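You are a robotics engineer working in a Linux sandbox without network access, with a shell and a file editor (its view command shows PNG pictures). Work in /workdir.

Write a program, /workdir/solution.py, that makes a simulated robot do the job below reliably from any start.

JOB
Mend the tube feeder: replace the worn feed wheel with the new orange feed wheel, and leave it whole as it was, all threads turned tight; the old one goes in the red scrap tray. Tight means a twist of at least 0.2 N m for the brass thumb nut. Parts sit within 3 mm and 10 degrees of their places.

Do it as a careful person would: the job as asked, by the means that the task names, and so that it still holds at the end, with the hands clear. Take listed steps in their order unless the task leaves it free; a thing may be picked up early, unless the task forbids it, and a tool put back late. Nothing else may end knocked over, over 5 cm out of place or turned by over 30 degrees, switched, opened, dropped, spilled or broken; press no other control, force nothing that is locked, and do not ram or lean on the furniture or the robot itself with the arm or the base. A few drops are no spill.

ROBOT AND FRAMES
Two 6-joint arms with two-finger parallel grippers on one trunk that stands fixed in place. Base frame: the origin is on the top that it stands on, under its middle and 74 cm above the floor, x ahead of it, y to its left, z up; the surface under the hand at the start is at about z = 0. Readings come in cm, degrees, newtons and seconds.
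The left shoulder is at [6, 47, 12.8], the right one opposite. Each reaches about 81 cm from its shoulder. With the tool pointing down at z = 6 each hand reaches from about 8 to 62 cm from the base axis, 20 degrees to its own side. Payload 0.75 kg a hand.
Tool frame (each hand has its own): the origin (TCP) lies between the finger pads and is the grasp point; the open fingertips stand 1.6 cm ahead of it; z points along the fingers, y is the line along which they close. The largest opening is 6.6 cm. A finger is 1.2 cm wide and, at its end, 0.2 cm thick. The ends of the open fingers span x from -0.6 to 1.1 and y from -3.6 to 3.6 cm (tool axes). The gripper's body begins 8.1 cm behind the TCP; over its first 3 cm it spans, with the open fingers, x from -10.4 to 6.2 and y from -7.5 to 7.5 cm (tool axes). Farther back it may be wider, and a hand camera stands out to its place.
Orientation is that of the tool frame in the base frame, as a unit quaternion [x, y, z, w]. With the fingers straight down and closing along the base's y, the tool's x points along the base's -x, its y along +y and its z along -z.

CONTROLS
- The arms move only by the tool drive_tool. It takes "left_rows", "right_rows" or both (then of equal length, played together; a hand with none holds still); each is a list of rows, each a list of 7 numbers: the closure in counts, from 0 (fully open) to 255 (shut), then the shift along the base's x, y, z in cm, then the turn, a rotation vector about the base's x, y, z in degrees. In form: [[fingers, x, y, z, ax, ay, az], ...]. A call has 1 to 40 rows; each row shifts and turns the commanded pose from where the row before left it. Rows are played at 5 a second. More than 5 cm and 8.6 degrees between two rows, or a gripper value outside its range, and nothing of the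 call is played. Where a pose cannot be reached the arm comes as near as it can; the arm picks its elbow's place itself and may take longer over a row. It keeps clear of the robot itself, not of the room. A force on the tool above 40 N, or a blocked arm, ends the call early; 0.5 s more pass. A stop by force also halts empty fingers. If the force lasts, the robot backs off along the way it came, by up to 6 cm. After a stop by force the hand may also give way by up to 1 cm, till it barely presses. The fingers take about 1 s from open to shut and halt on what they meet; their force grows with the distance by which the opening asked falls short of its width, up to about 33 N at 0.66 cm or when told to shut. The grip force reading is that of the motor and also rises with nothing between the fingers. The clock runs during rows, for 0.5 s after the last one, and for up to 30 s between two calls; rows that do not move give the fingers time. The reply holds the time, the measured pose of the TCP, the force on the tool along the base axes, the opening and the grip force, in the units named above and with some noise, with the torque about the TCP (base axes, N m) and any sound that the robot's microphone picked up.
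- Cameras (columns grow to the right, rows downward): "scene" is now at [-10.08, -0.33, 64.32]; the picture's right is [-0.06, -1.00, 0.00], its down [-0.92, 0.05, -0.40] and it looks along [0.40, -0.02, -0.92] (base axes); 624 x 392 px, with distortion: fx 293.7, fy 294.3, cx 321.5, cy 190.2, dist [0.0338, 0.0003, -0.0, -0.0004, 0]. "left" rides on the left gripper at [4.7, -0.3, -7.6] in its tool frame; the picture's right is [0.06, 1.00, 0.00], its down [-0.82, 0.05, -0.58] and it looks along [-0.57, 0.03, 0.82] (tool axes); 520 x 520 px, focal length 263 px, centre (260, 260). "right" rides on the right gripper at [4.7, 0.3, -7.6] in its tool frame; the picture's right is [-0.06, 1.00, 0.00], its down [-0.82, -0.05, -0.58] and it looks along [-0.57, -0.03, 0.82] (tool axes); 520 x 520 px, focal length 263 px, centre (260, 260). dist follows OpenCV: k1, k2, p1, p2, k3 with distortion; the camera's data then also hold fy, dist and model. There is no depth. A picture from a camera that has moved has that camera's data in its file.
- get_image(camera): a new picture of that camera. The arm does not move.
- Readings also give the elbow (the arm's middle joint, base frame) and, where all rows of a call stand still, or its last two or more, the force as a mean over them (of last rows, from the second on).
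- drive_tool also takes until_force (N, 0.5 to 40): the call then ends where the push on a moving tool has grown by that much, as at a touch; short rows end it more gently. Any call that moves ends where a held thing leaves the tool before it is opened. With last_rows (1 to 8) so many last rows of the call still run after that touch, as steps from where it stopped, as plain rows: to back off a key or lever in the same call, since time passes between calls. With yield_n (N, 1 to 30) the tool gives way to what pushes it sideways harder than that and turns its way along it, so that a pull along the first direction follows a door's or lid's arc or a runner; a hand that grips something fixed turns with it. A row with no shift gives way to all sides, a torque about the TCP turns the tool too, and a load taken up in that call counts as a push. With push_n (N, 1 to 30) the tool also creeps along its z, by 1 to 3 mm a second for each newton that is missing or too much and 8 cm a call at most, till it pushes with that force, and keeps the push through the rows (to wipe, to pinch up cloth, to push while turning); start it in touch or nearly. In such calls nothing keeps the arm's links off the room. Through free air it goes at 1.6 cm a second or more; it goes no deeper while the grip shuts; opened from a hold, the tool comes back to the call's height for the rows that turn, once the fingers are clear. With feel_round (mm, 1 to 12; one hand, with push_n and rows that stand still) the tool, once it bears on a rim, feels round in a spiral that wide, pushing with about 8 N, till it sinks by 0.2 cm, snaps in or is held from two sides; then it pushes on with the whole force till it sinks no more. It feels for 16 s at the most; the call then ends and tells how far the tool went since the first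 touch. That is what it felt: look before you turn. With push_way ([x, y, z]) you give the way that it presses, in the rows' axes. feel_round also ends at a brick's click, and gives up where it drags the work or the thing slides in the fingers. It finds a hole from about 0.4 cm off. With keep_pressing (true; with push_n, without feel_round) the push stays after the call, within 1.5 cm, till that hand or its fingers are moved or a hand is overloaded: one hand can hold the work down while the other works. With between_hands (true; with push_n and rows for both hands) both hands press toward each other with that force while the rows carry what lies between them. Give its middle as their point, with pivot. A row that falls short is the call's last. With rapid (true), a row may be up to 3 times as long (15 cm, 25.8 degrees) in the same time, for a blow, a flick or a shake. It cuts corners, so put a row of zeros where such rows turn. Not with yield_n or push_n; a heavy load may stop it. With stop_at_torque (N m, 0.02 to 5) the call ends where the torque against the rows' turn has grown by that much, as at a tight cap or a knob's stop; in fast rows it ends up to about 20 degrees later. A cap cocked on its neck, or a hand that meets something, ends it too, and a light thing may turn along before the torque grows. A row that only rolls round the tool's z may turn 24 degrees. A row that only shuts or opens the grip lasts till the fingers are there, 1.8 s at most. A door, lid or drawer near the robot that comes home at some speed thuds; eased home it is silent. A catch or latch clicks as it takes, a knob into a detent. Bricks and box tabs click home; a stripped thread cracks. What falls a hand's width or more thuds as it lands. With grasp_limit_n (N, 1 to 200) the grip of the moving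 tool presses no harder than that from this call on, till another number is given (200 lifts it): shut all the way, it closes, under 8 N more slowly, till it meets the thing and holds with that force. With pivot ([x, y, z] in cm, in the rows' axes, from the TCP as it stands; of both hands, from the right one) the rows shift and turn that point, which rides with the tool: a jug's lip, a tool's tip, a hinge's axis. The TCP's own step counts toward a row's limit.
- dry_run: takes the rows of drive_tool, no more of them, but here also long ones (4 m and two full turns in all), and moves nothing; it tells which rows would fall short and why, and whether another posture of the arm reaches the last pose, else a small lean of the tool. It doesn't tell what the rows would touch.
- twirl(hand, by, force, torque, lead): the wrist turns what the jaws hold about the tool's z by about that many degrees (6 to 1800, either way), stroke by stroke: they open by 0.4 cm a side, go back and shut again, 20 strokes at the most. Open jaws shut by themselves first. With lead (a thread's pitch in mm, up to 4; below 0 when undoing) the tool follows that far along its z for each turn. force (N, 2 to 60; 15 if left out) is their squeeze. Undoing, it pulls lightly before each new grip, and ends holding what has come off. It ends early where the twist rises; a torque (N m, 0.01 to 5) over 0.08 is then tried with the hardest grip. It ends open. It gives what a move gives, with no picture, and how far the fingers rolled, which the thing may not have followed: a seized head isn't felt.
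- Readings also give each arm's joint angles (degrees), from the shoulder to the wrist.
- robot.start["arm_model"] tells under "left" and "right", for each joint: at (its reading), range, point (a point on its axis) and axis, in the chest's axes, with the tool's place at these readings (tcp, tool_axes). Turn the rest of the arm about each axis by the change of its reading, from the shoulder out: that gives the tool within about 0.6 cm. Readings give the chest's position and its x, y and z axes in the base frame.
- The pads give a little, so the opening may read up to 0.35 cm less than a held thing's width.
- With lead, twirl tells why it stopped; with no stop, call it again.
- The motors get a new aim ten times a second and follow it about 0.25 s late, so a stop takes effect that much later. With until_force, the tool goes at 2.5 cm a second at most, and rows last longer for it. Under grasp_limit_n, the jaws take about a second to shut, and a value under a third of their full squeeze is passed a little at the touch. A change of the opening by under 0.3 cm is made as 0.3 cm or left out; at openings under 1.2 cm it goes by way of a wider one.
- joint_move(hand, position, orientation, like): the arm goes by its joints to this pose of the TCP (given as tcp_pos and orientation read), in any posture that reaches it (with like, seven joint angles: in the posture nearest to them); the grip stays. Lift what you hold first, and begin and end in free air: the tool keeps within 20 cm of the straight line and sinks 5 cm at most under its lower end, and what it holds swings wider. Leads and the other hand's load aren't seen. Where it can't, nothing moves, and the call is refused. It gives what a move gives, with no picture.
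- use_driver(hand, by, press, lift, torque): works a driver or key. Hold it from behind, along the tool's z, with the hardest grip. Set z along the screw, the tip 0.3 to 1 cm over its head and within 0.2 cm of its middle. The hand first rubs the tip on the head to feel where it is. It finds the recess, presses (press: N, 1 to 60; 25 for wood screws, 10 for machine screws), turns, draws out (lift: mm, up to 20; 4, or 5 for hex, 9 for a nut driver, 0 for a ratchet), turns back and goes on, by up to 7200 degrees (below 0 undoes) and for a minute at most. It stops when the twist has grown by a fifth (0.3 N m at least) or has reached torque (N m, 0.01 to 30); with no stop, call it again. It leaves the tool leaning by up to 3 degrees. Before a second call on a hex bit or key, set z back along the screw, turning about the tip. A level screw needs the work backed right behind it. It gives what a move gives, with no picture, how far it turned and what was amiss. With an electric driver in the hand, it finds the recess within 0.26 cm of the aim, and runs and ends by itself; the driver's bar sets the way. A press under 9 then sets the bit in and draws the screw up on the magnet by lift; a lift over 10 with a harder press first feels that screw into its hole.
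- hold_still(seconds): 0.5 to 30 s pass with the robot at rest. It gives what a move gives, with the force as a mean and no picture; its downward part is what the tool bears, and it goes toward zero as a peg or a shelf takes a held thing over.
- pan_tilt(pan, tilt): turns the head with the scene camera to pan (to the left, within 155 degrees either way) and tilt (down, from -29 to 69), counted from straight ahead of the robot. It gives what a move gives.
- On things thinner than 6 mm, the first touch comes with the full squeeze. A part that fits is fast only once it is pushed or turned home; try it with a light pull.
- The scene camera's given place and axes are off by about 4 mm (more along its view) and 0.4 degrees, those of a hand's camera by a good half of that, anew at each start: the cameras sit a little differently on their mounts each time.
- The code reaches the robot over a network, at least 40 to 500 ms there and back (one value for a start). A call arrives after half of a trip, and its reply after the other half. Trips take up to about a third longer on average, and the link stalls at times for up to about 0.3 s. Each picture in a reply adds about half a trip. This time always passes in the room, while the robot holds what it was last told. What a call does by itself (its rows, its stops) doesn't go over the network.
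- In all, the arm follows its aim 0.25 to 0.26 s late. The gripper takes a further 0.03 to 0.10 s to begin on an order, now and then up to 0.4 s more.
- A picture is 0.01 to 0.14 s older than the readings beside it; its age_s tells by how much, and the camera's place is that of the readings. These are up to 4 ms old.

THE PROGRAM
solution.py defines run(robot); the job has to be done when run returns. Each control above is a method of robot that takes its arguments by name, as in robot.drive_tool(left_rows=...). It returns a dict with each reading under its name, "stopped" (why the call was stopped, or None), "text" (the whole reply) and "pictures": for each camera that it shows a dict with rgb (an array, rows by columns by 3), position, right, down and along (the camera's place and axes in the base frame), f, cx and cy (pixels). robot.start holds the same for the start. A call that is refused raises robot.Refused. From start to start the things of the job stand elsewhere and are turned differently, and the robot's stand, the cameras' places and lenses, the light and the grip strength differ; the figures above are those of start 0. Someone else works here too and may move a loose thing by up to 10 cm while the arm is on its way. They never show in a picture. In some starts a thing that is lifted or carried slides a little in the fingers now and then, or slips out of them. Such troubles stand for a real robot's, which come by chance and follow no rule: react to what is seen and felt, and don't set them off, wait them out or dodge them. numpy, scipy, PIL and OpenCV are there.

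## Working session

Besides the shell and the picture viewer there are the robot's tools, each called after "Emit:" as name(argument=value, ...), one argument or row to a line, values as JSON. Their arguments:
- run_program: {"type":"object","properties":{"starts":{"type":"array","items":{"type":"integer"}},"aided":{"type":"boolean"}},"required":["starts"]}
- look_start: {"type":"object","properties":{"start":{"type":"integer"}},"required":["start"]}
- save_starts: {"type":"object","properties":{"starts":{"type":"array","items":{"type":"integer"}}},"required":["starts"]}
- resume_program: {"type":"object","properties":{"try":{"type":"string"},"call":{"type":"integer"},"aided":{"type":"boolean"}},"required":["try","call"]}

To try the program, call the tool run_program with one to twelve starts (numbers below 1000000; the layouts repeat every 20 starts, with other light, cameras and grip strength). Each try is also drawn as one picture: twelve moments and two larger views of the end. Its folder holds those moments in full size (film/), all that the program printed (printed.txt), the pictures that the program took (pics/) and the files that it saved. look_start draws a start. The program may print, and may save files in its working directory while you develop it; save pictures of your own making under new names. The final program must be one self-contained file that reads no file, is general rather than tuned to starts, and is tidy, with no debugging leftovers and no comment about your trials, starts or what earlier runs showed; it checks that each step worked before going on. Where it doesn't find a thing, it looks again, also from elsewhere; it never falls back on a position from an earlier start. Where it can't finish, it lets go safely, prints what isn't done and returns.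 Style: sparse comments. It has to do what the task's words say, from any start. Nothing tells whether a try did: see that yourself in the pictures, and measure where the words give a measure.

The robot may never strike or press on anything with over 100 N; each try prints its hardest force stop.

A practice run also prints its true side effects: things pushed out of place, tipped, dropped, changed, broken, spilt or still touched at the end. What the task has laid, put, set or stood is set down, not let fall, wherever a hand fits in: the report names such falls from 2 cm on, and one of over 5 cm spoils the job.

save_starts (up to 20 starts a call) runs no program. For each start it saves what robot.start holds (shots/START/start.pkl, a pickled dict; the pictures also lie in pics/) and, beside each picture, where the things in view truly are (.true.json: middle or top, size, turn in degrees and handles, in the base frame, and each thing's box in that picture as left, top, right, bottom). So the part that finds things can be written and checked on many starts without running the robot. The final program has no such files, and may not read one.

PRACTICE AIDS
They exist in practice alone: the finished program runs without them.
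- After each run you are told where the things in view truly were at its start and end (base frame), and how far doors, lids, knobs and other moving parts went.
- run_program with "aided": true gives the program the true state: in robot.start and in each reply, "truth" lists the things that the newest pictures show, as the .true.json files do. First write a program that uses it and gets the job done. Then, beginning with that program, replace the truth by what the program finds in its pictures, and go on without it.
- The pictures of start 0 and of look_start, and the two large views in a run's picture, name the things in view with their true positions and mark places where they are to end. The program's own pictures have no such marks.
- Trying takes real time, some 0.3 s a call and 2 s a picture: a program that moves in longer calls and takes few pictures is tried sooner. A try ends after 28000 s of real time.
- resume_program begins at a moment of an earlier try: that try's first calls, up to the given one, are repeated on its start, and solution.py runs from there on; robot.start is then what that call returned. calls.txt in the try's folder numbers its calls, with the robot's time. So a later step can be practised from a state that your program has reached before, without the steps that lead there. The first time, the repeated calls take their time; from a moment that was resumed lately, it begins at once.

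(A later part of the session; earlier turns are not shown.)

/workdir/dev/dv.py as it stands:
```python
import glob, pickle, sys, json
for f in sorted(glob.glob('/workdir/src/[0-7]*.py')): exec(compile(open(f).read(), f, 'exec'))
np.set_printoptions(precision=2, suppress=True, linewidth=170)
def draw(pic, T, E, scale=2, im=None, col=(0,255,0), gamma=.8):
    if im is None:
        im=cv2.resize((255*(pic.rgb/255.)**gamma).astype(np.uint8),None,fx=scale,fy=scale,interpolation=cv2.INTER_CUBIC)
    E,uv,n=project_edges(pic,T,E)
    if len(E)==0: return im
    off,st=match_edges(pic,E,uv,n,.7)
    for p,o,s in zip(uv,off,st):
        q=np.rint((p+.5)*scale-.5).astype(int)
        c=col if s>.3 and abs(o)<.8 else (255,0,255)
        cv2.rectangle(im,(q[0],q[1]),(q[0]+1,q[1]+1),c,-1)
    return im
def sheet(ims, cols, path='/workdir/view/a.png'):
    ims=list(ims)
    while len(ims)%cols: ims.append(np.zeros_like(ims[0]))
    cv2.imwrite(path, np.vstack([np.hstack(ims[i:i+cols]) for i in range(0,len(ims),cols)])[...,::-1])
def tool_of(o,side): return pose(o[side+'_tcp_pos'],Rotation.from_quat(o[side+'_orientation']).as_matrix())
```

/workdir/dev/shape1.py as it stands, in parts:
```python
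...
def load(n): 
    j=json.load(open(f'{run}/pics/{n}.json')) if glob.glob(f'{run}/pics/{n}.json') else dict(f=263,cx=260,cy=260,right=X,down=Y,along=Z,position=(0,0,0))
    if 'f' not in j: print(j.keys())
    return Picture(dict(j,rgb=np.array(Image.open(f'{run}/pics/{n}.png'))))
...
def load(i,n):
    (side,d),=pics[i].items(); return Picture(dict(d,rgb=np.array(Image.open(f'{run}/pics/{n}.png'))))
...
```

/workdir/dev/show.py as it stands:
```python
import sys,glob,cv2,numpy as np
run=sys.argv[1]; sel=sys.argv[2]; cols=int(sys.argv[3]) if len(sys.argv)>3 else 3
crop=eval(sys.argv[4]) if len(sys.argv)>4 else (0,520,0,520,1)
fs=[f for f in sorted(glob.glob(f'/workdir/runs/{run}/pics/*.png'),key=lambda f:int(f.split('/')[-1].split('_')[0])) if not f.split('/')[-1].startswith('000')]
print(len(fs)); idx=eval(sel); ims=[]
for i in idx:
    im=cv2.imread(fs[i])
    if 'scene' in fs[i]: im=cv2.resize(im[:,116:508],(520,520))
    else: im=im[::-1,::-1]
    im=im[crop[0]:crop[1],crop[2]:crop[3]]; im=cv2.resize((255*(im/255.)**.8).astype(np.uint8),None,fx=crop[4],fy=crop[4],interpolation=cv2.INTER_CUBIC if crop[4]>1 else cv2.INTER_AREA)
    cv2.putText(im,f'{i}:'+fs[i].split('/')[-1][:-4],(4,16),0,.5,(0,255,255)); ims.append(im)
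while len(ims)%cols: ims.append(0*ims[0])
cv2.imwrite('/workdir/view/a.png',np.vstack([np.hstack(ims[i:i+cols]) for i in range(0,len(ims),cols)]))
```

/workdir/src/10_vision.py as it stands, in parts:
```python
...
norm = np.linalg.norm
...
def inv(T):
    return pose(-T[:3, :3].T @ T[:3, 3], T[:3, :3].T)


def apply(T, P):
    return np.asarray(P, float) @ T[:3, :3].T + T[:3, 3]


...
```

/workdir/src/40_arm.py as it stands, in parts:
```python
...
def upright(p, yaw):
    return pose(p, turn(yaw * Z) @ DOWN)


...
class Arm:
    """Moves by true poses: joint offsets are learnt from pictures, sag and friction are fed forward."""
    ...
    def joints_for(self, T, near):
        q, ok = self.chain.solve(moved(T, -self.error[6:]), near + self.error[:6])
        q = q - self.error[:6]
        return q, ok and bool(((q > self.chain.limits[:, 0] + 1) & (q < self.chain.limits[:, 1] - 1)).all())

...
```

View /workdir/view/a.png

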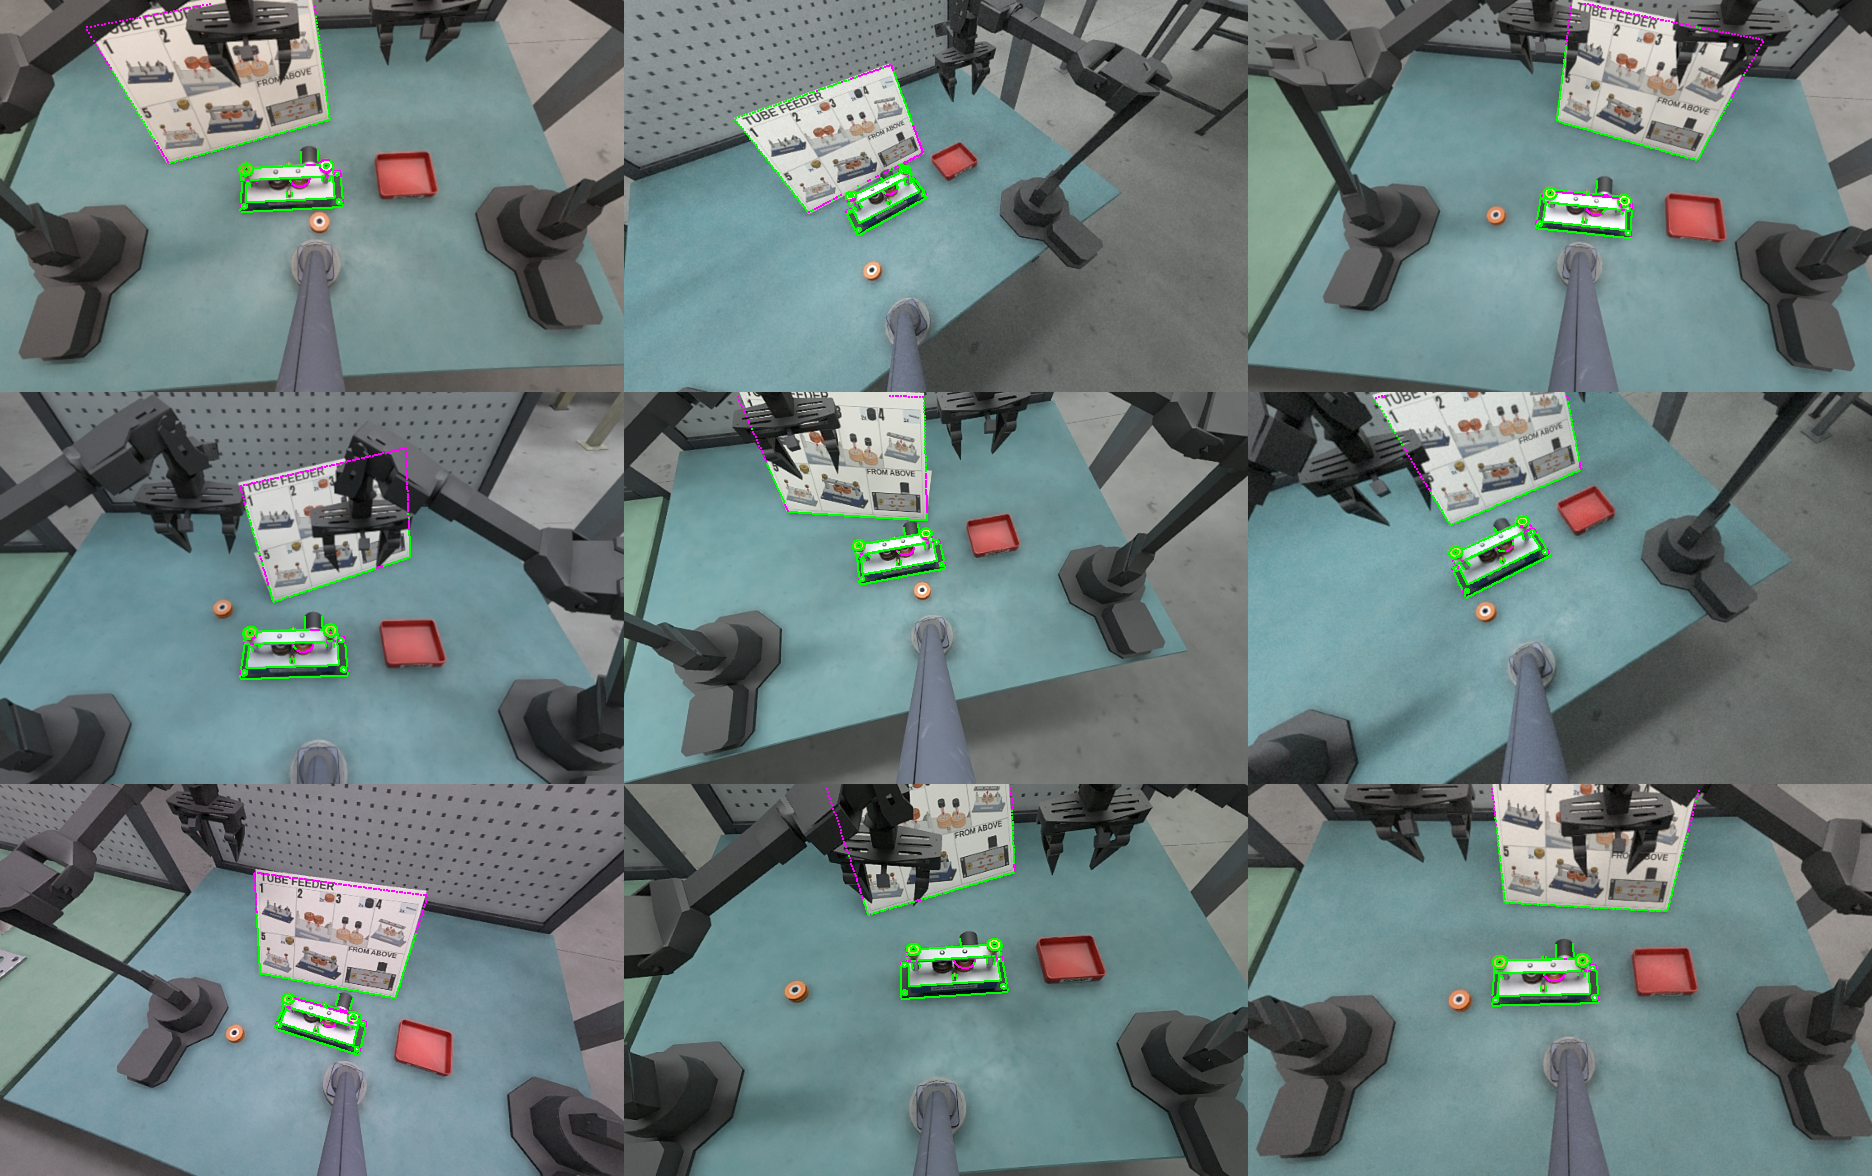

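```bash
cd /workdir && python3 dev/show.py 007_start9 "[2,8,12,13,14,26,33,37,38,46,47,59]" 4 "(0,520,0,520,0.8)"; grep -n "^\[" runs/009_start0/log.txt | sed -n 12,95p | cut -c1-90
```

```text
69
12:[30] (9.6, -1.2, 2) -166 5 every row is in reach
13:[31] (9.6, -1.2, 2) -136 4 every row is in reach
14:[32] (9.6, -1.2, 2) -106 3 left hand would fall short: row 3 (row 3: the arm would meet
15:[33] (9.6, -1.2, 2) -76 3 left hand would fall short: row 3 (row 3: the arm would meet 
16:[34] (9.6, -1.2, 2) -46 4 every row is in reach
17:[35] (9.6, -1.2, 2) -16 5 every row is in reach
18:[36] (9.6, -1.2, 2) 14 7 every row is in reach
19:[37] (9.6, -1.2, 2) 44 8 every row is in reach
20:[38] (9.6, -1.2, 15) -226 8 every row is in reach
21:[39] (9.6, -1.2, 15) -196 7 every row is in reach
22:[40] (9.6, -1.2, 15) -166 5 every row is in reach
23:[41] (9.6, -1.2, 15) -136 4 every row is in reach
24:[42] (9.6, -1.2, 15) -106 3 every row is in reach
25:[43] (9.6, -1.2, 15) -76 3 every row is in reach
26:[44] (9.6, -1.2, 15) -46 4 every row is in reach
27:[45] (9.6, -1.2, 15) -16 5 every row is in reach
28:[46] (9.6, -1.2, 15) 14 7 every row is in reach
29:[47] (9.6, -1.2, 15) 44 8 every row is in reach
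30:[48] (7, 2, 2) -229 8 left hand would fall short: row 8 (row 8: the arm would meet the 
31:[49] (7, 2, 2) -199 7 left hand would fall short: row 7 (row 7: the arm would meet the 
32:[50] (7, 2, 2) -169 5 left hand would fall short: row 5 (row 5: the arm would meet the 
33:[51] (7, 2, 2) -139 4 left hand would fall short: row 4 (row 4: the arm would meet the 
34:[52] (7, 2, 2) -109 3 left hand would fall short: row 3 (row 3: the arm would meet the 
35:[53] (7, 2, 2) -79 3 left hand would fall short: row 3 (row 3: the arm would meet the r
36:[54] (7, 2, 2) -49 4 left hand would fall short: row 4 (row 4: the arm would meet the r
37:[55] (7, 2, 2) -19 5 left hand would fall short: row 5 (row 5: the arm would meet the r
38:[56] (7, 2, 2) 11 7 left hand would fall short: row 7 (row 7: the arm would meet the ro
39:[57] (7, 2, 2) 41 8 left hand would fall short: row 8 (row 8: the arm would meet the ro
40:[58] (13, 2, 13) -221 8 every row is in reach
41:[59] (13, 2, 13) -191 6 every row is in reach
42:[60] (13, 2, 13) -161 5 every row is in reach
43:[61] (13, 2, 13) -131 4 every row is in reach
44:[62] (13, 2, 13) -101 2 every row is in reach
45:[63] (13, 2, 13) -71 3 every row is in reach
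46:[64] (13, 2, 13) -41 4 every row is in reach
47:[65] (13, 2, 13) -11 6 every row is in reach
48:[66] (13, 2, 13) 19 7 every row is in reach
49:[67] (13, 2, 13) 49 8 every row is in reach
50:[68] (3.7, 30.9, 2) -238 8 every row is in reach
51:[69] (3.7, 30.9, 2) -208 7 left hand would fall short: row 7 (row 7: the arm would meet
52:[70] (3.7, 30.9, 2) -178 6 left hand would fall short: row 6 (row 6: the arm would meet
53:[71] (3.7, 30.9, 2) -148 4 left hand would fall short: row 4 (row 4: the arm would meet
54:[72] (3.7, 30.9, 2) -118 3 every row is in reach
55:[73] (3.7, 30.9, 2) -88 2 every row is in reach
56:[74] (3.7, 30.9, 2) -58 4 every row is in reach
57:[75] (3.7, 30.9, 2) -28 5 left hand would fall short: row 5 (row 5: the arm would meet 
58:[76] (3.7, 30.9, 2) 2 6 left hand would fall short: row 6 (row 6: the arm would meet th
59:[77] (3.7, 30.9, 2) 32 8 left hand would fall short: row 8 (row 8: the arm would meet t
60:[78] (0, 36, 2) -259 9 left hand would fall short: row 9 (row 9: the arm would meet the
61:[79] (0, 36, 2) -229 8 left hand would fall short: row 8 (row 8: the arm would meet the
62:[80] (0, 36, 2) -199 7 left hand would fall short: row 7 (row 7: the arm would meet the
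63:[81] (0, 36, 2) -169 5 left hand would fall short: row 5 (row 5: the arm would meet the
64:[82] (0, 36, 2) -139 4 left hand would fall short: row 4 (row 4: the arm would meet the
65:[83] (0, 36, 2) -109 3 left hand would fall short: row 3 (row 3: the arm would meet the
66:[84] (0, 36, 2) -79 3 left hand would fall short: row 3 (row 3: the arm would meet the 
67:[85] (0, 36, 2) -49 4 left hand would fall short: row 4 (row 4: the arm would meet the 
68:[86] (0, 36, 2) -19 5 left hand would fall short: row 5 (row 5: the arm would meet the 
69:[87] (0, 36, 2) 11 7 left hand would fall short: row 7 (row 7: the arm would meet the r
70:[88] (0, 20, 2) -242 9 every row is in reach
71:[89] (0, 20, 2) -212 7 every row is in reach
72:[90] (0, 20, 2) -182 6 every row is in reach
73:[91] (0, 20, 2) -152 5 every row is in reach
74:[92] (0, 20, 2) -122 3 every row is in reach
75:[93] (0, 20, 2) -92 2 every row is in reach
76:[94] (0, 20, 2) -62 3 every row is in reach
77:[95] (0, 20, 2) -32 5 every row is in reach
78:[96] (0, 20, 2) -2 6 every row is in reach
79:[97] (0, 20, 2) 28 7 every row is in reach
80:[97] dict_keys(['stopped', 'text', 'every row is in reach', 'truth', 'pictures'])
```

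View /workdir/view/a.png

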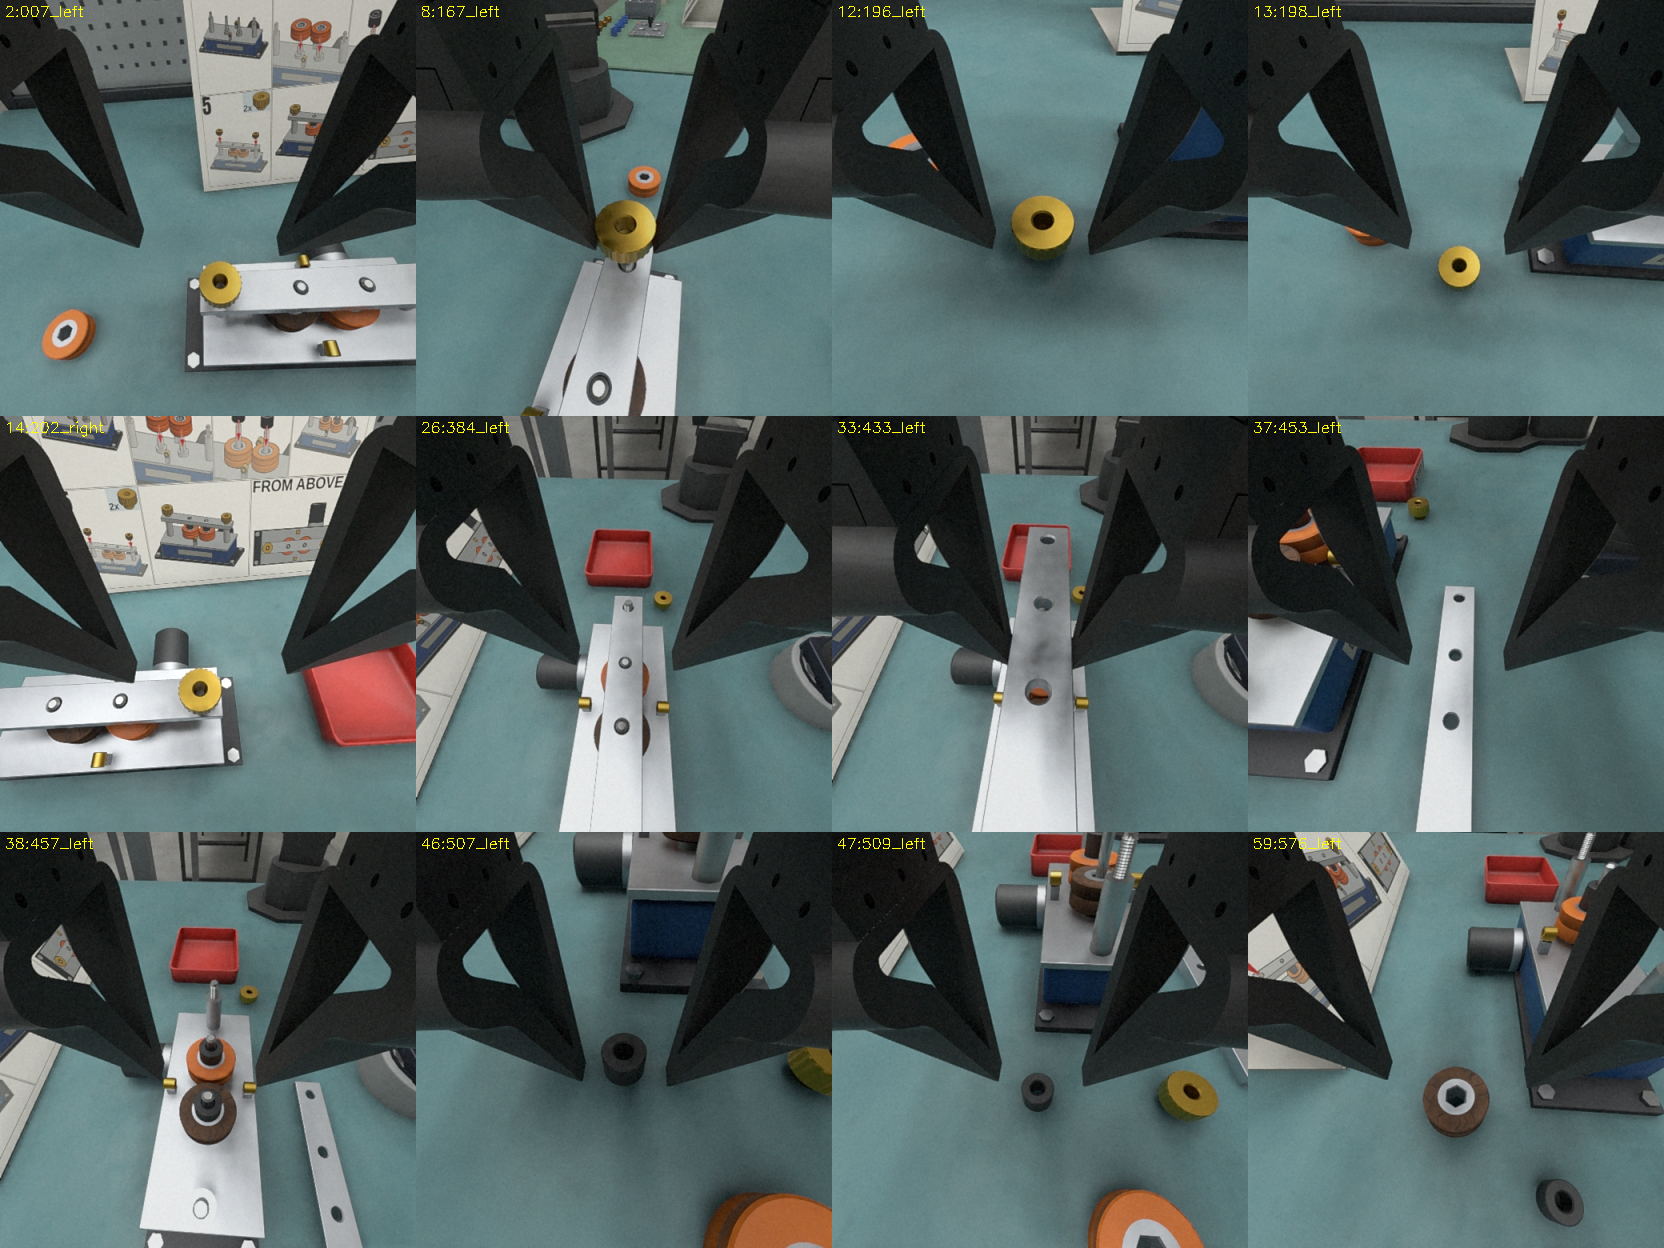

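```bash
cd /workdir/dev && cat > geo1.py <<'E'
from dv import *
st=pickle.load(open('/workdir/shots/0/start.pkl','rb'))
class R: start=st
a=Arm(R,'left'); c=a.chain
print(c.limits, c.at); print(c.points); print(c.axes); print(c.tool, c.shoulder)
print(apply(inv(c.tool),c.points))
for z in (2,8,13,16,20):
    q=a.q; out=[]
    for r in np.arange(40,62,.25):
        T=upright((6+r*.4,47-r*np.sqrt(.84),z),-66); q2,ok=a.joints_for(T,q)
        if not ok: break
        q=q2; out.append((r,q))
    W=T[:3,3]+20*Z
    print(z,out[-1],out[-5][1],out[-9][1],norm(W-c.shoulder))
    q=a.q
    for r in np.arange(40,5,-.5):
        T=upright((6+r*.4,47-r*np.sqrt(.84),z),-66); q2,ok=a.joints_for(T,q)
        if not ok: break
        q=q2
    print('  min',r,q)
for s in range(20):
    st=pickle.load(open(f'/workdir/shots/{s}/start.pkl','rb')); print(s,st['left_tcp_pos'],st['right_tcp_pos'],st['head pan, tilt'],st['chest position'],[ (t['centre'],t['yaw']) for t in json.load(open(f'/workdir/shots/{s}/pics/000_scene.true.json'))['things'] if t['name']=='leaflet'])
E
python3 geo1.py; sed -n 1,400p ../runs/007_start9/log.txt | grep -v "^\[[0-9]*\] [0-9]* [0-9]* " | tail -120 | cut -c1-170
```

```text
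[[-175.  175.]
 [-104.   70.]
 [   2.  178.]
 [-175.  175.]
 [-105.  126.]
 [-175.  175.]] [ 60.87  20.85  53.32   0.08 107.11  60.43]
[[ 6.   47.   -4.8 ]
 [ 6.   47.    0.  ]
 [13.91 32.81 25.92]
 [23.27 16.   31.37]
 [27.96  7.6  34.1 ]
 [27.83  7.79 23.63]]
[[ 0.    0.   -1.  ]
 [ 0.87  0.49  0.  ]
 [ 0.87  0.49  0.  ]
 [-0.47  0.84 -0.27]
 [ 0.87  0.49 -0.  ]
 [ 0.01 -0.02  1.  ]]
[[-1.    0.01 -0.01 27.72]
 [ 0.01  1.    0.02  7.97]
 [ 0.01  0.02 -1.   14.13]
 [ 0.    0.    0.    1.  ]] [ 5.98 46.99 12.81]
[[ 21.78  38.51  19.9 ]
 [ 21.84  38.6   15.11]
 [ 14.12  24.95 -11.16]
 [  4.7    8.32 -17.03]
 [ -0.01   0.01 -19.97]
 [ -0.    -0.    -9.5 ]]
2 (np.float64(59.75), array([66.4 , 66.29, 18.83, -0.01, 94.93,  0.35])) [66.4  58.97 33.31 -0.01 87.77  0.35] [66.4  54.74 41.55 -0.01 83.75  0.35] 60.69857314495301
  min 5.5 [ 66.16 -56.96 170.93  -0.01  66.08   0.12]
8 (np.float64(58.5), array([ 66.4 ,  60.26,  19.26,  -0.01, 100.53,   0.35])) [66.4  53.09 33.25 -0.01 93.7   0.35] [66.4  48.83 41.36 -0.01 89.86  0.35] 60.68082229758992
  min 5.5 [ 66.16 -63.81 160.36  -0.01  83.5    0.12]
13 (np.float64(57.0), array([ 66.4 ,  55.71,  18.46,  -0.  , 105.88,   0.35])) [66.4  48.33 32.72 -0.01 99.    0.35] [66.4  44.01 40.77 -0.01 95.27  0.35] 60.70474190840329
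  min 5.5 [ 66.16 -64.26 150.87  -0.01  93.43   0.12]
16 (np.float64(55.75), array([ 66.4 ,  51.47,  20.8 ,  -0.  , 107.78,   0.35])) [ 66.4   44.85  33.43  -0.01 101.77   0.35] [66.4  40.65 41.14 -0.01 98.26  0.35] 60.61061048235968
  min 5.5 [ 66.16 -63.41 144.95  -0.01  98.51   0.12]
20 (np.float64(54.0), array([ 66.4 ,  48.28,  18.88,  -0.  , 112.89,   0.35])) [ 66.4   41.18  32.35  -0.   106.52   0.35] [ 66.4   36.89  40.11  -0.   103.05   0.35] 60.6814030908498
  min 5.5 [ 66.16 -61.46 136.79  -0.01 104.73   0.12]
0 [27.72, 7.95, 26.94] [30.59, -17.71, 27.11] [-3.2, 66.5] [-0.02, -0.01, 12.81] [([41.6, 17.4, 13.3], -75.0)]
1 [39.56, 47.09, 26.6] [35.47, -39.54, 27.21] [-33.5, 56.0] [-0.02, -0.01, 12.81] [([53.5, -9.1, 13.3], -88.0)]
2 [33.62, 10.79, 26.96] [30.3, -18.29, 30.27] [6.5, 64.9] [-0.0, 0.01, 12.79] [([46.8, -11.6, 13.3], -103.0)]
3 [30.64, 17.76, 29.25] [27.95, -6.9, 26.96] [-1.9, 51.5] [-0.0, 0.01, 12.8] [([55.1, -5.3, 13.3], -69.0)]
4 [32.08, 14.91, 26.98] [31.21, -16.61, 27.04] [-11.7, 68.8] [-0.01, 0.01, 12.81] [([49.8, 13.2, 13.3], -106.0)]
5 [28.48, 4.57, 26.93] [38.91, -38.59, 27.12] [-30.3, 66.0] [-0.01, -0.0, 12.81] [([54.8, -18.7, 13.3], -91.0)]
6 [35.1, 40.31, 32.07] [30.03, -47.07, 32.42] [17.4, 58.3] [0.01, 0.0, 12.8] [([34.9, 13.4, 13.3], -84.0)]
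7 [28.31, 5.56, 26.88] [33.2, -25.44, 27.12] [-4.3, 59.5] [0.01, -0.0, 12.8] [([63.2, -2.2, 13.3], -73.0)]
8 [29.22, 20.07, 29.16] [27.81, -7.27, 26.98] [-1.6, 65.2] [0.0, -0.02, 12.79] [([49.0, -6.1, 13.3], -95.0)]
9 [28.27, 21.33, 30.39] [27.8, -7.34, 26.95] [6.9, 59.2] [-0.0, 0.01, 12.8] [([52.8, -5.6, 13.3], -86.0)]
10 [32.78, 13.24, 26.98] [32.76, -13.15, 27.01] [-5.6, 51.7] [-0.0, 0.0, 12.8] [([54.6, 12.9, 13.3], -71.0)]
11 [26.75, 23.25, 33.01] [30.01, -46.95, 32.44] [10.1, 62.9] [-0.01, 0.01, 12.78] [([47.0, 13.0, 13.3], -82.0)]
12 [32.94, 12.7, 26.97] [31.97, -14.93, 27.06] [-22.1, 62.4] [-0.01, 0.0, 12.82] [([42.9, 7.1, 13.3], -79.0)]
13 [31.61, 15.96, 27.02] [32.06, -14.88, 27.02] [-0.8, 61.6] [-0.01, 0.01, 12.8] [([47.2, 9.6, 13.3], -92.0)]
14 [39.57, 46.87, 26.43] [33.81, -24.59, 27.08] [-4.2, 55.8] [-0.01, -0.01, 12.8] [([56.8, 0.8, 13.3], -92.0)]
15 [32.38, 14.14, 26.98] [31.7, -15.52, 27.07] [-15.7, 64.1] [-0.01, -0.03, 12.79] [([52.3, 4.2, 13.3], -82.0)]
16 [27.63, 8.52, 27.02] [30.47, -17.92, 27.02] [2.0, 51.8] [0.01, -0.02, 12.82] [([46.3, -10.7, 13.3], -83.0)]
17 [31.68, 15.71, 27.05] [33.01, -12.46, 26.97] [9.5, 65.0] [-0.0, 0.0, 12.8] [([58.3, 12.7, 13.3], -82.0)]
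18 [29.39, 19.75, 27.06] [33.29, -11.49, 26.96] [-8.1, 52.9] [-0.01, 0.0, 12.8] [([64.2, 17.4, 13.3], -105.0)]
19 [39.6, 47.0, 26.5] [39.25, -36.94, 27.12] [-18.6, 68.8] [0.01, 0.01, 12.79] [([56.2, -13.0, 13.3], -94.0)]
[164] go (-5, 22, 22) [ 0.12 -0.23 -0.05] 0 [ 0.12 -0.23 -0.05]
[165] go (0, -8, 19) [ 0.16 -0.28 -0.52] 0 [ 0.16 -0.28 -0.52]
[166] track right 0.92 425 [-0.08 -0.31 -0.01  0.42  2.74  0.59] at [ 0.08 -8.59 18.47]
[170] go (0, -8, 15.5) [-0.05 -0.05  0.07] 3 [-0.04  0.   -0.03]
[171] track right 0.94 358 [ 0.01 -0.02 -0.   -0.01  0.1   0.01] at [-0.03 -8.02 15.47]
[175] go (0, -8, 12.6) [-0.05 -0.12  0.25] 2 [-0.01  0.03  0.02]
[176] track right 0.95 299 [ 0.05  0.01 -0.01 -0.05  0.1  -0.1 ] at [ 0.05 -7.96 12.61]
[213] track right 0.87 316 [-0.07  0.05 -0.02 -0.11  0.13 -0.1 ] at [-0.   -7.83 12.74]
[213] [('brass thumb nut', [18.0, 22.0, 1.0], -15.0, 0), ('brass thumb nut', [23.0, -3.0, 11.5], -98.0, 0)]
[252] track right 0.88 320 [-0.05  0.01  0.   -0.12  0.03 -0.09] at [ 0.   -7.89 13.11]
[252] [('brass thumb nut', [18.0, 22.0, 1.0], -15.0, 0), ('brass thumb nut', [23.0, -3.0, 11.8], -113.0, 0)]
[295] track right 0.86 305 [-0.02  0.02  0.02 -0.1   0.03  0.02] at [ 0.   -7.92 13.44]
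[295] [('brass thumb nut', [18.0, 22.0, 1.0], -15.0, 0), ('brass thumb nut', [23.0, -3.0, 12.0], -118.0, 0)]
[306] track right 0.85 303 [-0.03 -0.01  0.   -0.1   0.    0.03] at [-0.06 -7.91 14.27]
[306] [('brass thumb nut', [18.0, 22.0, 1.0], -15.0, 0), ('brass thumb nut', [22.9, -3.1, 12.8], 61.0, 3)]
[309] go [-0.04 -7.9  16.27] [-0.11  0.03  0.03] 2 [-0.03  0.   -0.08]
[310] track right 0.81 297 [ 0.02  0.   -0.02 -0.07  0.02 -0.  ] at [-0.06 -7.9  16.17]
[317] go (0, -8, 18) [ 0.31 -0.32  0.7 ] 6 [0.02 0.18 0.24]
[318] track right 0.84 365 [ 0.06 -0.07 -0.01  0.23 -0.07 -0.07] at [ 0.08 -7.88 18.23]
[319] go (-5, -17, 18) [ 0.1  -0.16  0.55] 0 [ 0.1  -0.16  0.55]
[324] go (-5, -17, 3.5) [-0.17 -0.4   0.5 ] 4 [-0.04 -0.02 -0.03]
[325] [('orange feed wheel', [22.0, 29.0, 1.0], -60.0, 0), ('orange feed wheel', [23.0, 2.7, 6.6], -90.0, 0), ('bearing bridge', [23.0, 5.0, 9.8], -90.0, 0), ('brass thum
[326] go (-5, -17, 2.1) [-0.06 -0.05  0.31] 0 [-0.06 -0.05  0.31]
[328] [('orange feed wheel', [22.0, 29.0, 1.0], -60.0, 0), ('orange feed wheel', [23.0, 2.7, 6.6], -90.0, 0), ('bearing bridge', [23.0, 5.0, 9.8], -90.0, 0), ('brass thum
[329] go (-5, -17, 8) [-0.06 -0.08 -0.35] 0 [-0.06 -0.08 -0.35]
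[331] go (-5, -22, 22) [0.03 0.22 0.21] 0 [0.03 0.22 0.21]
[334] go (0, 0, 18) [ 0.06 -0.09 -0.56] 2 [-0.01 -0.04  0.06]
[335] track left 0.86 260 [-0.1  -0.1  -0.03  0.18  0.05 -0.01] at [-0.11 -0.14 18.03]
[343] go (0, 0, 13) [-0.03  0.11  0.23] 6 [-0.09  0.17  0.09]
[344] track left 0.86 229 [-0.   -0.05  0.01  0.08 -0.12  0.04] at [-0.09  0.12 13.11]
[347] go (0, 0, 10.9) [ 0.01 -0.05  0.13] 2 [-0.   -0.05  0.01]
[349] track left 0.56 82 [ 0.    0.08  0.02 -0.02 -0.1   0.  ] at [ 0.02 -0.02 10.97]
[351] go (0, 0, 11.5) [-0.   -0.06 -0.22] 1 [-0.   -0.02  0.01]
[352] track left 0.55 82 [ 0.01 -0.03 -0.02 -0.1   0.06 -0.07] at [ 0.01 -0.05 11.49]
[352] 2.74 [('bearing bridge', [23.0, 5.0, 10.3], -90.0, 0)]
[359] go (0, 0, 12.5) [ 0.05 -0.08 -0.07] 6 [ 0.01  0.06 -0.06]
[360] track left 0.56 88 [ 0.03 -0.01  0.01  0.03  0.21 -0.15] at [ 0.04  0.05 12.45]
[360] 2.74 [('bearing bridge', [23.0, 5.1, 11.3], -90.0, 0)]
[366] go (0, 0, 13.5) [-0.01 -0.02 -0.35] 5 [ 0.03 -0.02  0.  ]
[367] track left 0.56 90 [ 0.01 -0.02 -0.02  0.19  0.19  0.08] at [ 0.03 -0.05 13.48]
[367] 2.74 [('bearing bridge', [23.0, 5.0, 12.3], -90.0, 0)]
[374] go (0, 0, 15) [-0.02  0.06 -0.11] 6 [-0.1   0.06 -0.08]
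[375] track left 0.56 97 [-0.01 -0.03 -0.01  0.04  0.04  0.03] at [-0.11  0.04 14.91]
[375] 2.74 [('bearing bridge', [22.9, 5.1, 13.7], -90.0, 0)]
[381] go (0, 0, 17) [ 0.04 -0.11 -0.26] 5 [-0.03 -0.03  0.  ]
[382] track left 0.52 103 [ 0.02 -0.01 -0.01 -0.04  0.18 -0.03] at [-0.01 -0.04 16.99]
[382] 2.74 [('bearing bridge', [23.0, 5.0, 15.8], -90.0, 0)]
[387] go (-11, 6, 17) [ 0.02 -0.05  0.37] 4 [-0.02 -0.04 -0.01]
[388] track left 0.9 209 [ 0.08  0.15  0.14 -0.17  0.6  -0.01] at [-10.95   6.11  17.13]
[395] go (-11, 6, 3) [-0.13  0.31  0.24] 6 [-0.1  -0.05  0.05]
[397] go (-11, 6, 1.6) [-0.11  0.11  0.19] 0 [-0.11  0.11  0.19]
[400] go (-11, 6, 8) [-0.34  0.04 -0.25] 0 [-0.34  0.04 -0.25]
[402] go (-11, 6, 18) [-0.22 -0.1  -0.11] 0 [-0.22 -0.1  -0.11]
[404] go (0, 2.3, 16) [ 0.06 -0.03 -0.21] 1 [ 0.01 -0.02  0.02]
[405] track left 0.93 283 [-0.07 -0.02 -0.06 -0.12 -0.2   0.04] at [-0.06  2.27 15.96]
[410] go (0, 2.3, 13) [ 0.03 -0.22  0.25] 4 [0.01 0.04 0.07]
[411] track left 0.9 229 [ 0.02 -0.04 -0.    0.01  0.   -0.05] at [ 0.02  2.3  13.07]
[417] go (0, 2.3, 10) [-0.02 -0.14  0.03] 5 [-0.02 -0.05 -0.02]
[418] track left 0.89 183 [-0.03  0.03 -0.04  0.02  0.04  0.07] at [-0.04  2.29  9.94]
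[422] go (0, 2.3, 9.5) [0.06 0.09 0.05] 3 [ 0.   -0.02  0.  ]
[424] track left 0.88 121 [ 0.01  0.01 -0.01  0.04 -0.12  0.05] at [0.01 2.13 9.56]
[424] 1.88
[431] go (0, 2.3, 11) [-0.   -0.09 -0.1 ] 6 [-0.01 -0.07  0.07]
[432] track left 0.87 123 [-0.01 -0.02  0.    0.07  0.05 -0.02] at [-0.01  2.21 11.08]
[432] 1.88 [('black spacer', [23.0, 7.3, 10.0], -90.0, 1), ('black spacer', [23.0, 2.7, 8.4], -90.0, 0)]
[435] go (0, 2.3, 12.5) [-0.   -0.11 -0.44] 2 [-0.    0.01  0.01]
[436] track left 0.73 121 [ 0.05  0.01  0.   -0.01  0.18  0.05] at [ 0.05  2.32 12.52]
[436] 1.88 [('black spacer', [23.0, 7.4, 11.4], -90.0, 1), ('black spacer', [23.0, 2.7, 8.4], -90.0, 0)]
[440] go (0, 2.3, 16) [ 0.06  0.1  -0.08] 3 [-0.01  0.03  0.03]
[441] track left 0.89 202 [-0.04  0.03 -0.01 -0.16 -0.1   0.04] at [-0.05  2.36 16.02]
[441] 1.88 [('black spacer', [22.9, 7.5, 14.9], -90.0, 1)]
[442] go (4, 17, 16) [-0.08 -0.17  0.5 ] 0 [-0.08 -0.17  0.5 ]
[449] go (4, 17, 3) [-0.16  0.21  0.15] 6 [ 0.02  0.01 -0.03]
[451] go (4, 17, 1.8) [ 0.01 -0.03  0.12] 0 [ 0.01 -0.03  0.12]
[454] go (4, 17, 6) [-0.19  0.12 -0.14] 0 [-0.19  0.12 -0.14]
[456] go (4, 17, 17) [ 0.08 -0.02 -0.23] 0 [ 0.08 -0.02 -0.23]
[464] go (0, 2.3, 16) [ 0.06 -0.04 -0.23] 6 [ 0.08 -0.04  0.08]
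[465] track left 0.92 283 [-0.01 -0.02  0.02  0.04 -0.09  0.02] at [ 0.07  2.25 16.1 ]
[468] go (0, 2.3, 11) [-0.15  0.27  0.03] 2 [-0.02 -0.03 -0.04]
[469] track left 0.89 208 [ 0.02 -0.04  0.01  0.01 -0.06 -0.05] at [-0.01  2.23 10.97]
[475] go (0, 2.3, 7.8) [-0.05 -0.05  0.09] 5 [ 0.02 -0.    0.03]
[476] track left 0.82 172 [ 0.    0.03 -0.01  0.02  0.09 -0.02] at [0.02 2.33 7.82]
[478] track left 0.86 160 [ 0.01  0.   -0.   -0.06  0.18 -0.04] at [-0.01  2.33  7.85]
[478] 4.26
[480] go (0, 2.3, 9) [-0.   -0.   -0.12] 1 [0.01 0.03 0.05]
[481] track left 0.79 154 [-0.02  0.   -0.   -0.02 -0.2  -0.04] at [-0.01  2.33  9.05]
[481] 4.26 [('worn feed wheel', [23.0, 7.3, 7.8], -90.0, 0)]
[484] go (0, 2.3, 10.5) [0.04 0.01 0.14] 2 [-0.04  0.    0.09]
[485] track left 0.83 168 [-0.01 -0.03  0.   -0.04 -0.21  0.01] at [-0.05  2.27 10.59]
[485] 4.26 [('worn feed wheel', [23.0, 7.2, 9.4], -90.0, 0)]
[492] go (0, 2.3, 12) [ 0.05 -0.1   0.05] 6 [ 0.14 -0.1   0.03]
[493] track left 0.81 175 [-0.03  0.01  0.   -0.05 -0.08  0.08] at [ 0.11  2.22 12.03]
[493] 4.26 [('worn feed wheel', [23.1, 7.2, 10.8], -90.0, 0)]
[499] go (0, 2.3, 13.5) [-0.17  0.02 -0.14] 5 [ 0.05 -0.01 -0.06]
[500] track left 0.76 192 [ 0.    0.01 -0.02 -0.04 -0.07 -0.1 ] at [ 0.05  2.3  13.43]
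[500] 4.26 [('worn feed wheel', [23.1, 7.2, 12.2], -90.0, 0)]
[505] go (0, 2.3, 16) [ 0.05 -0.11 -0.12] 4 [-0.02 -0.02 -0.01]
[506] track left 0.68 198 [-0.02  0.02 -0.02 -0.11 -0.08 -0.04] at [-0.04  2.3  15.97]
[506] 4.26 [('worn feed wheel', [23.0, 7.2, 14.8], -90.0, 0)]
[507] go (10, 12, 16) [ 0.07 -0.07  0.22] 0 [ 0.07 -0.07  0.22]
[514] go (10, 12, 3) [-0.16  0.35  0.01] 6 [-0.08  0.04 -0.03]
[516] go (10, 12, 1.9) [-0.03 -0.01  0.27] 0 [-0.03 -0.01  0.27]
[519] go (10, 12, 8) [-0.03 -0.04 -0.29] 0 [-0.03 -0.04 -0.29]
[521] go (10, 12, 18) [ 0.23 -0.29  0.11] 0 [ 0.23 -0.29  0.11]
[522] go (0, 2.3, 15) [-0.06 -0.14  0.29] 0 [-0.06 -0.14  0.29]
[523] track left 0.92 277 [ 0.03 -0.04  0.03  0.04  0.09  0.11] at [-0.03  2.12 15.32]
[524] go (0, 2.3, 15) [0.13 0.12 0.36] 0 [0.13 0.12 0.36]
[525] track left 0.91 347 [ 0.08  0.   -0.02  0.16  0.02  0.04] at [ 0.21  2.42 15.34]
[526] go (0, 8, 15) [-0.12 -0.41  0.06] 0 [-0.12 -0.41  0.06]
[527] track left 0.95 338 [-0.02  0.02 -0.01  0.23  0.01 -0.05] at [-0.14  7.61 15.05]
[528] go (3, 2.3, 14) [-0.11  0.07 -0.4 ] 0 [-0.11  0.07 -0.4 ]
[529] track left 0.9 273 [ 0.07 -0.02  0.04  0.13  0.11  0.05] at [ 2.96  2.35 13.64]
[530] go (-5, 4, 14) [ 0.16 -0.08  0.19] 0 [ 0.16 -0.08  0.19]
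[531] track left 0.92 316 [-0.06  0.06  0.01  0.15  0.5  -0.02] at [-4.9   3.97 14.2 ]
[532] go (0, 10, 14) [-0.02  0.05  0.2 ] 0 [-0.02  0.05  0.2 ]
[533] track left 0.9 317 [-0.1  -0.07 -0.   -0.08 -0.31 -0.07] at [-0.12  9.99 14.19]
[534] go (0, 4, 14) [ 0.22  0.33 -0.39] 0 [ 0.22  0.33 -0.39]
[535] track left 0.95 311 [-0.09  0.   -0.02 -0.1  -0.35 -0.05] at [ 0.14  4.33 13.6 ]
[537] track left 0.88 357 [0.34 0.04 0.08 0.14 0.38 0.41] at [-5.63  3.94 15.86]
[539] track left 0.83 212 [0.01 0.02 0.01 0.08 0.4  0.27] at [-5.01  3.76  9.75]
```

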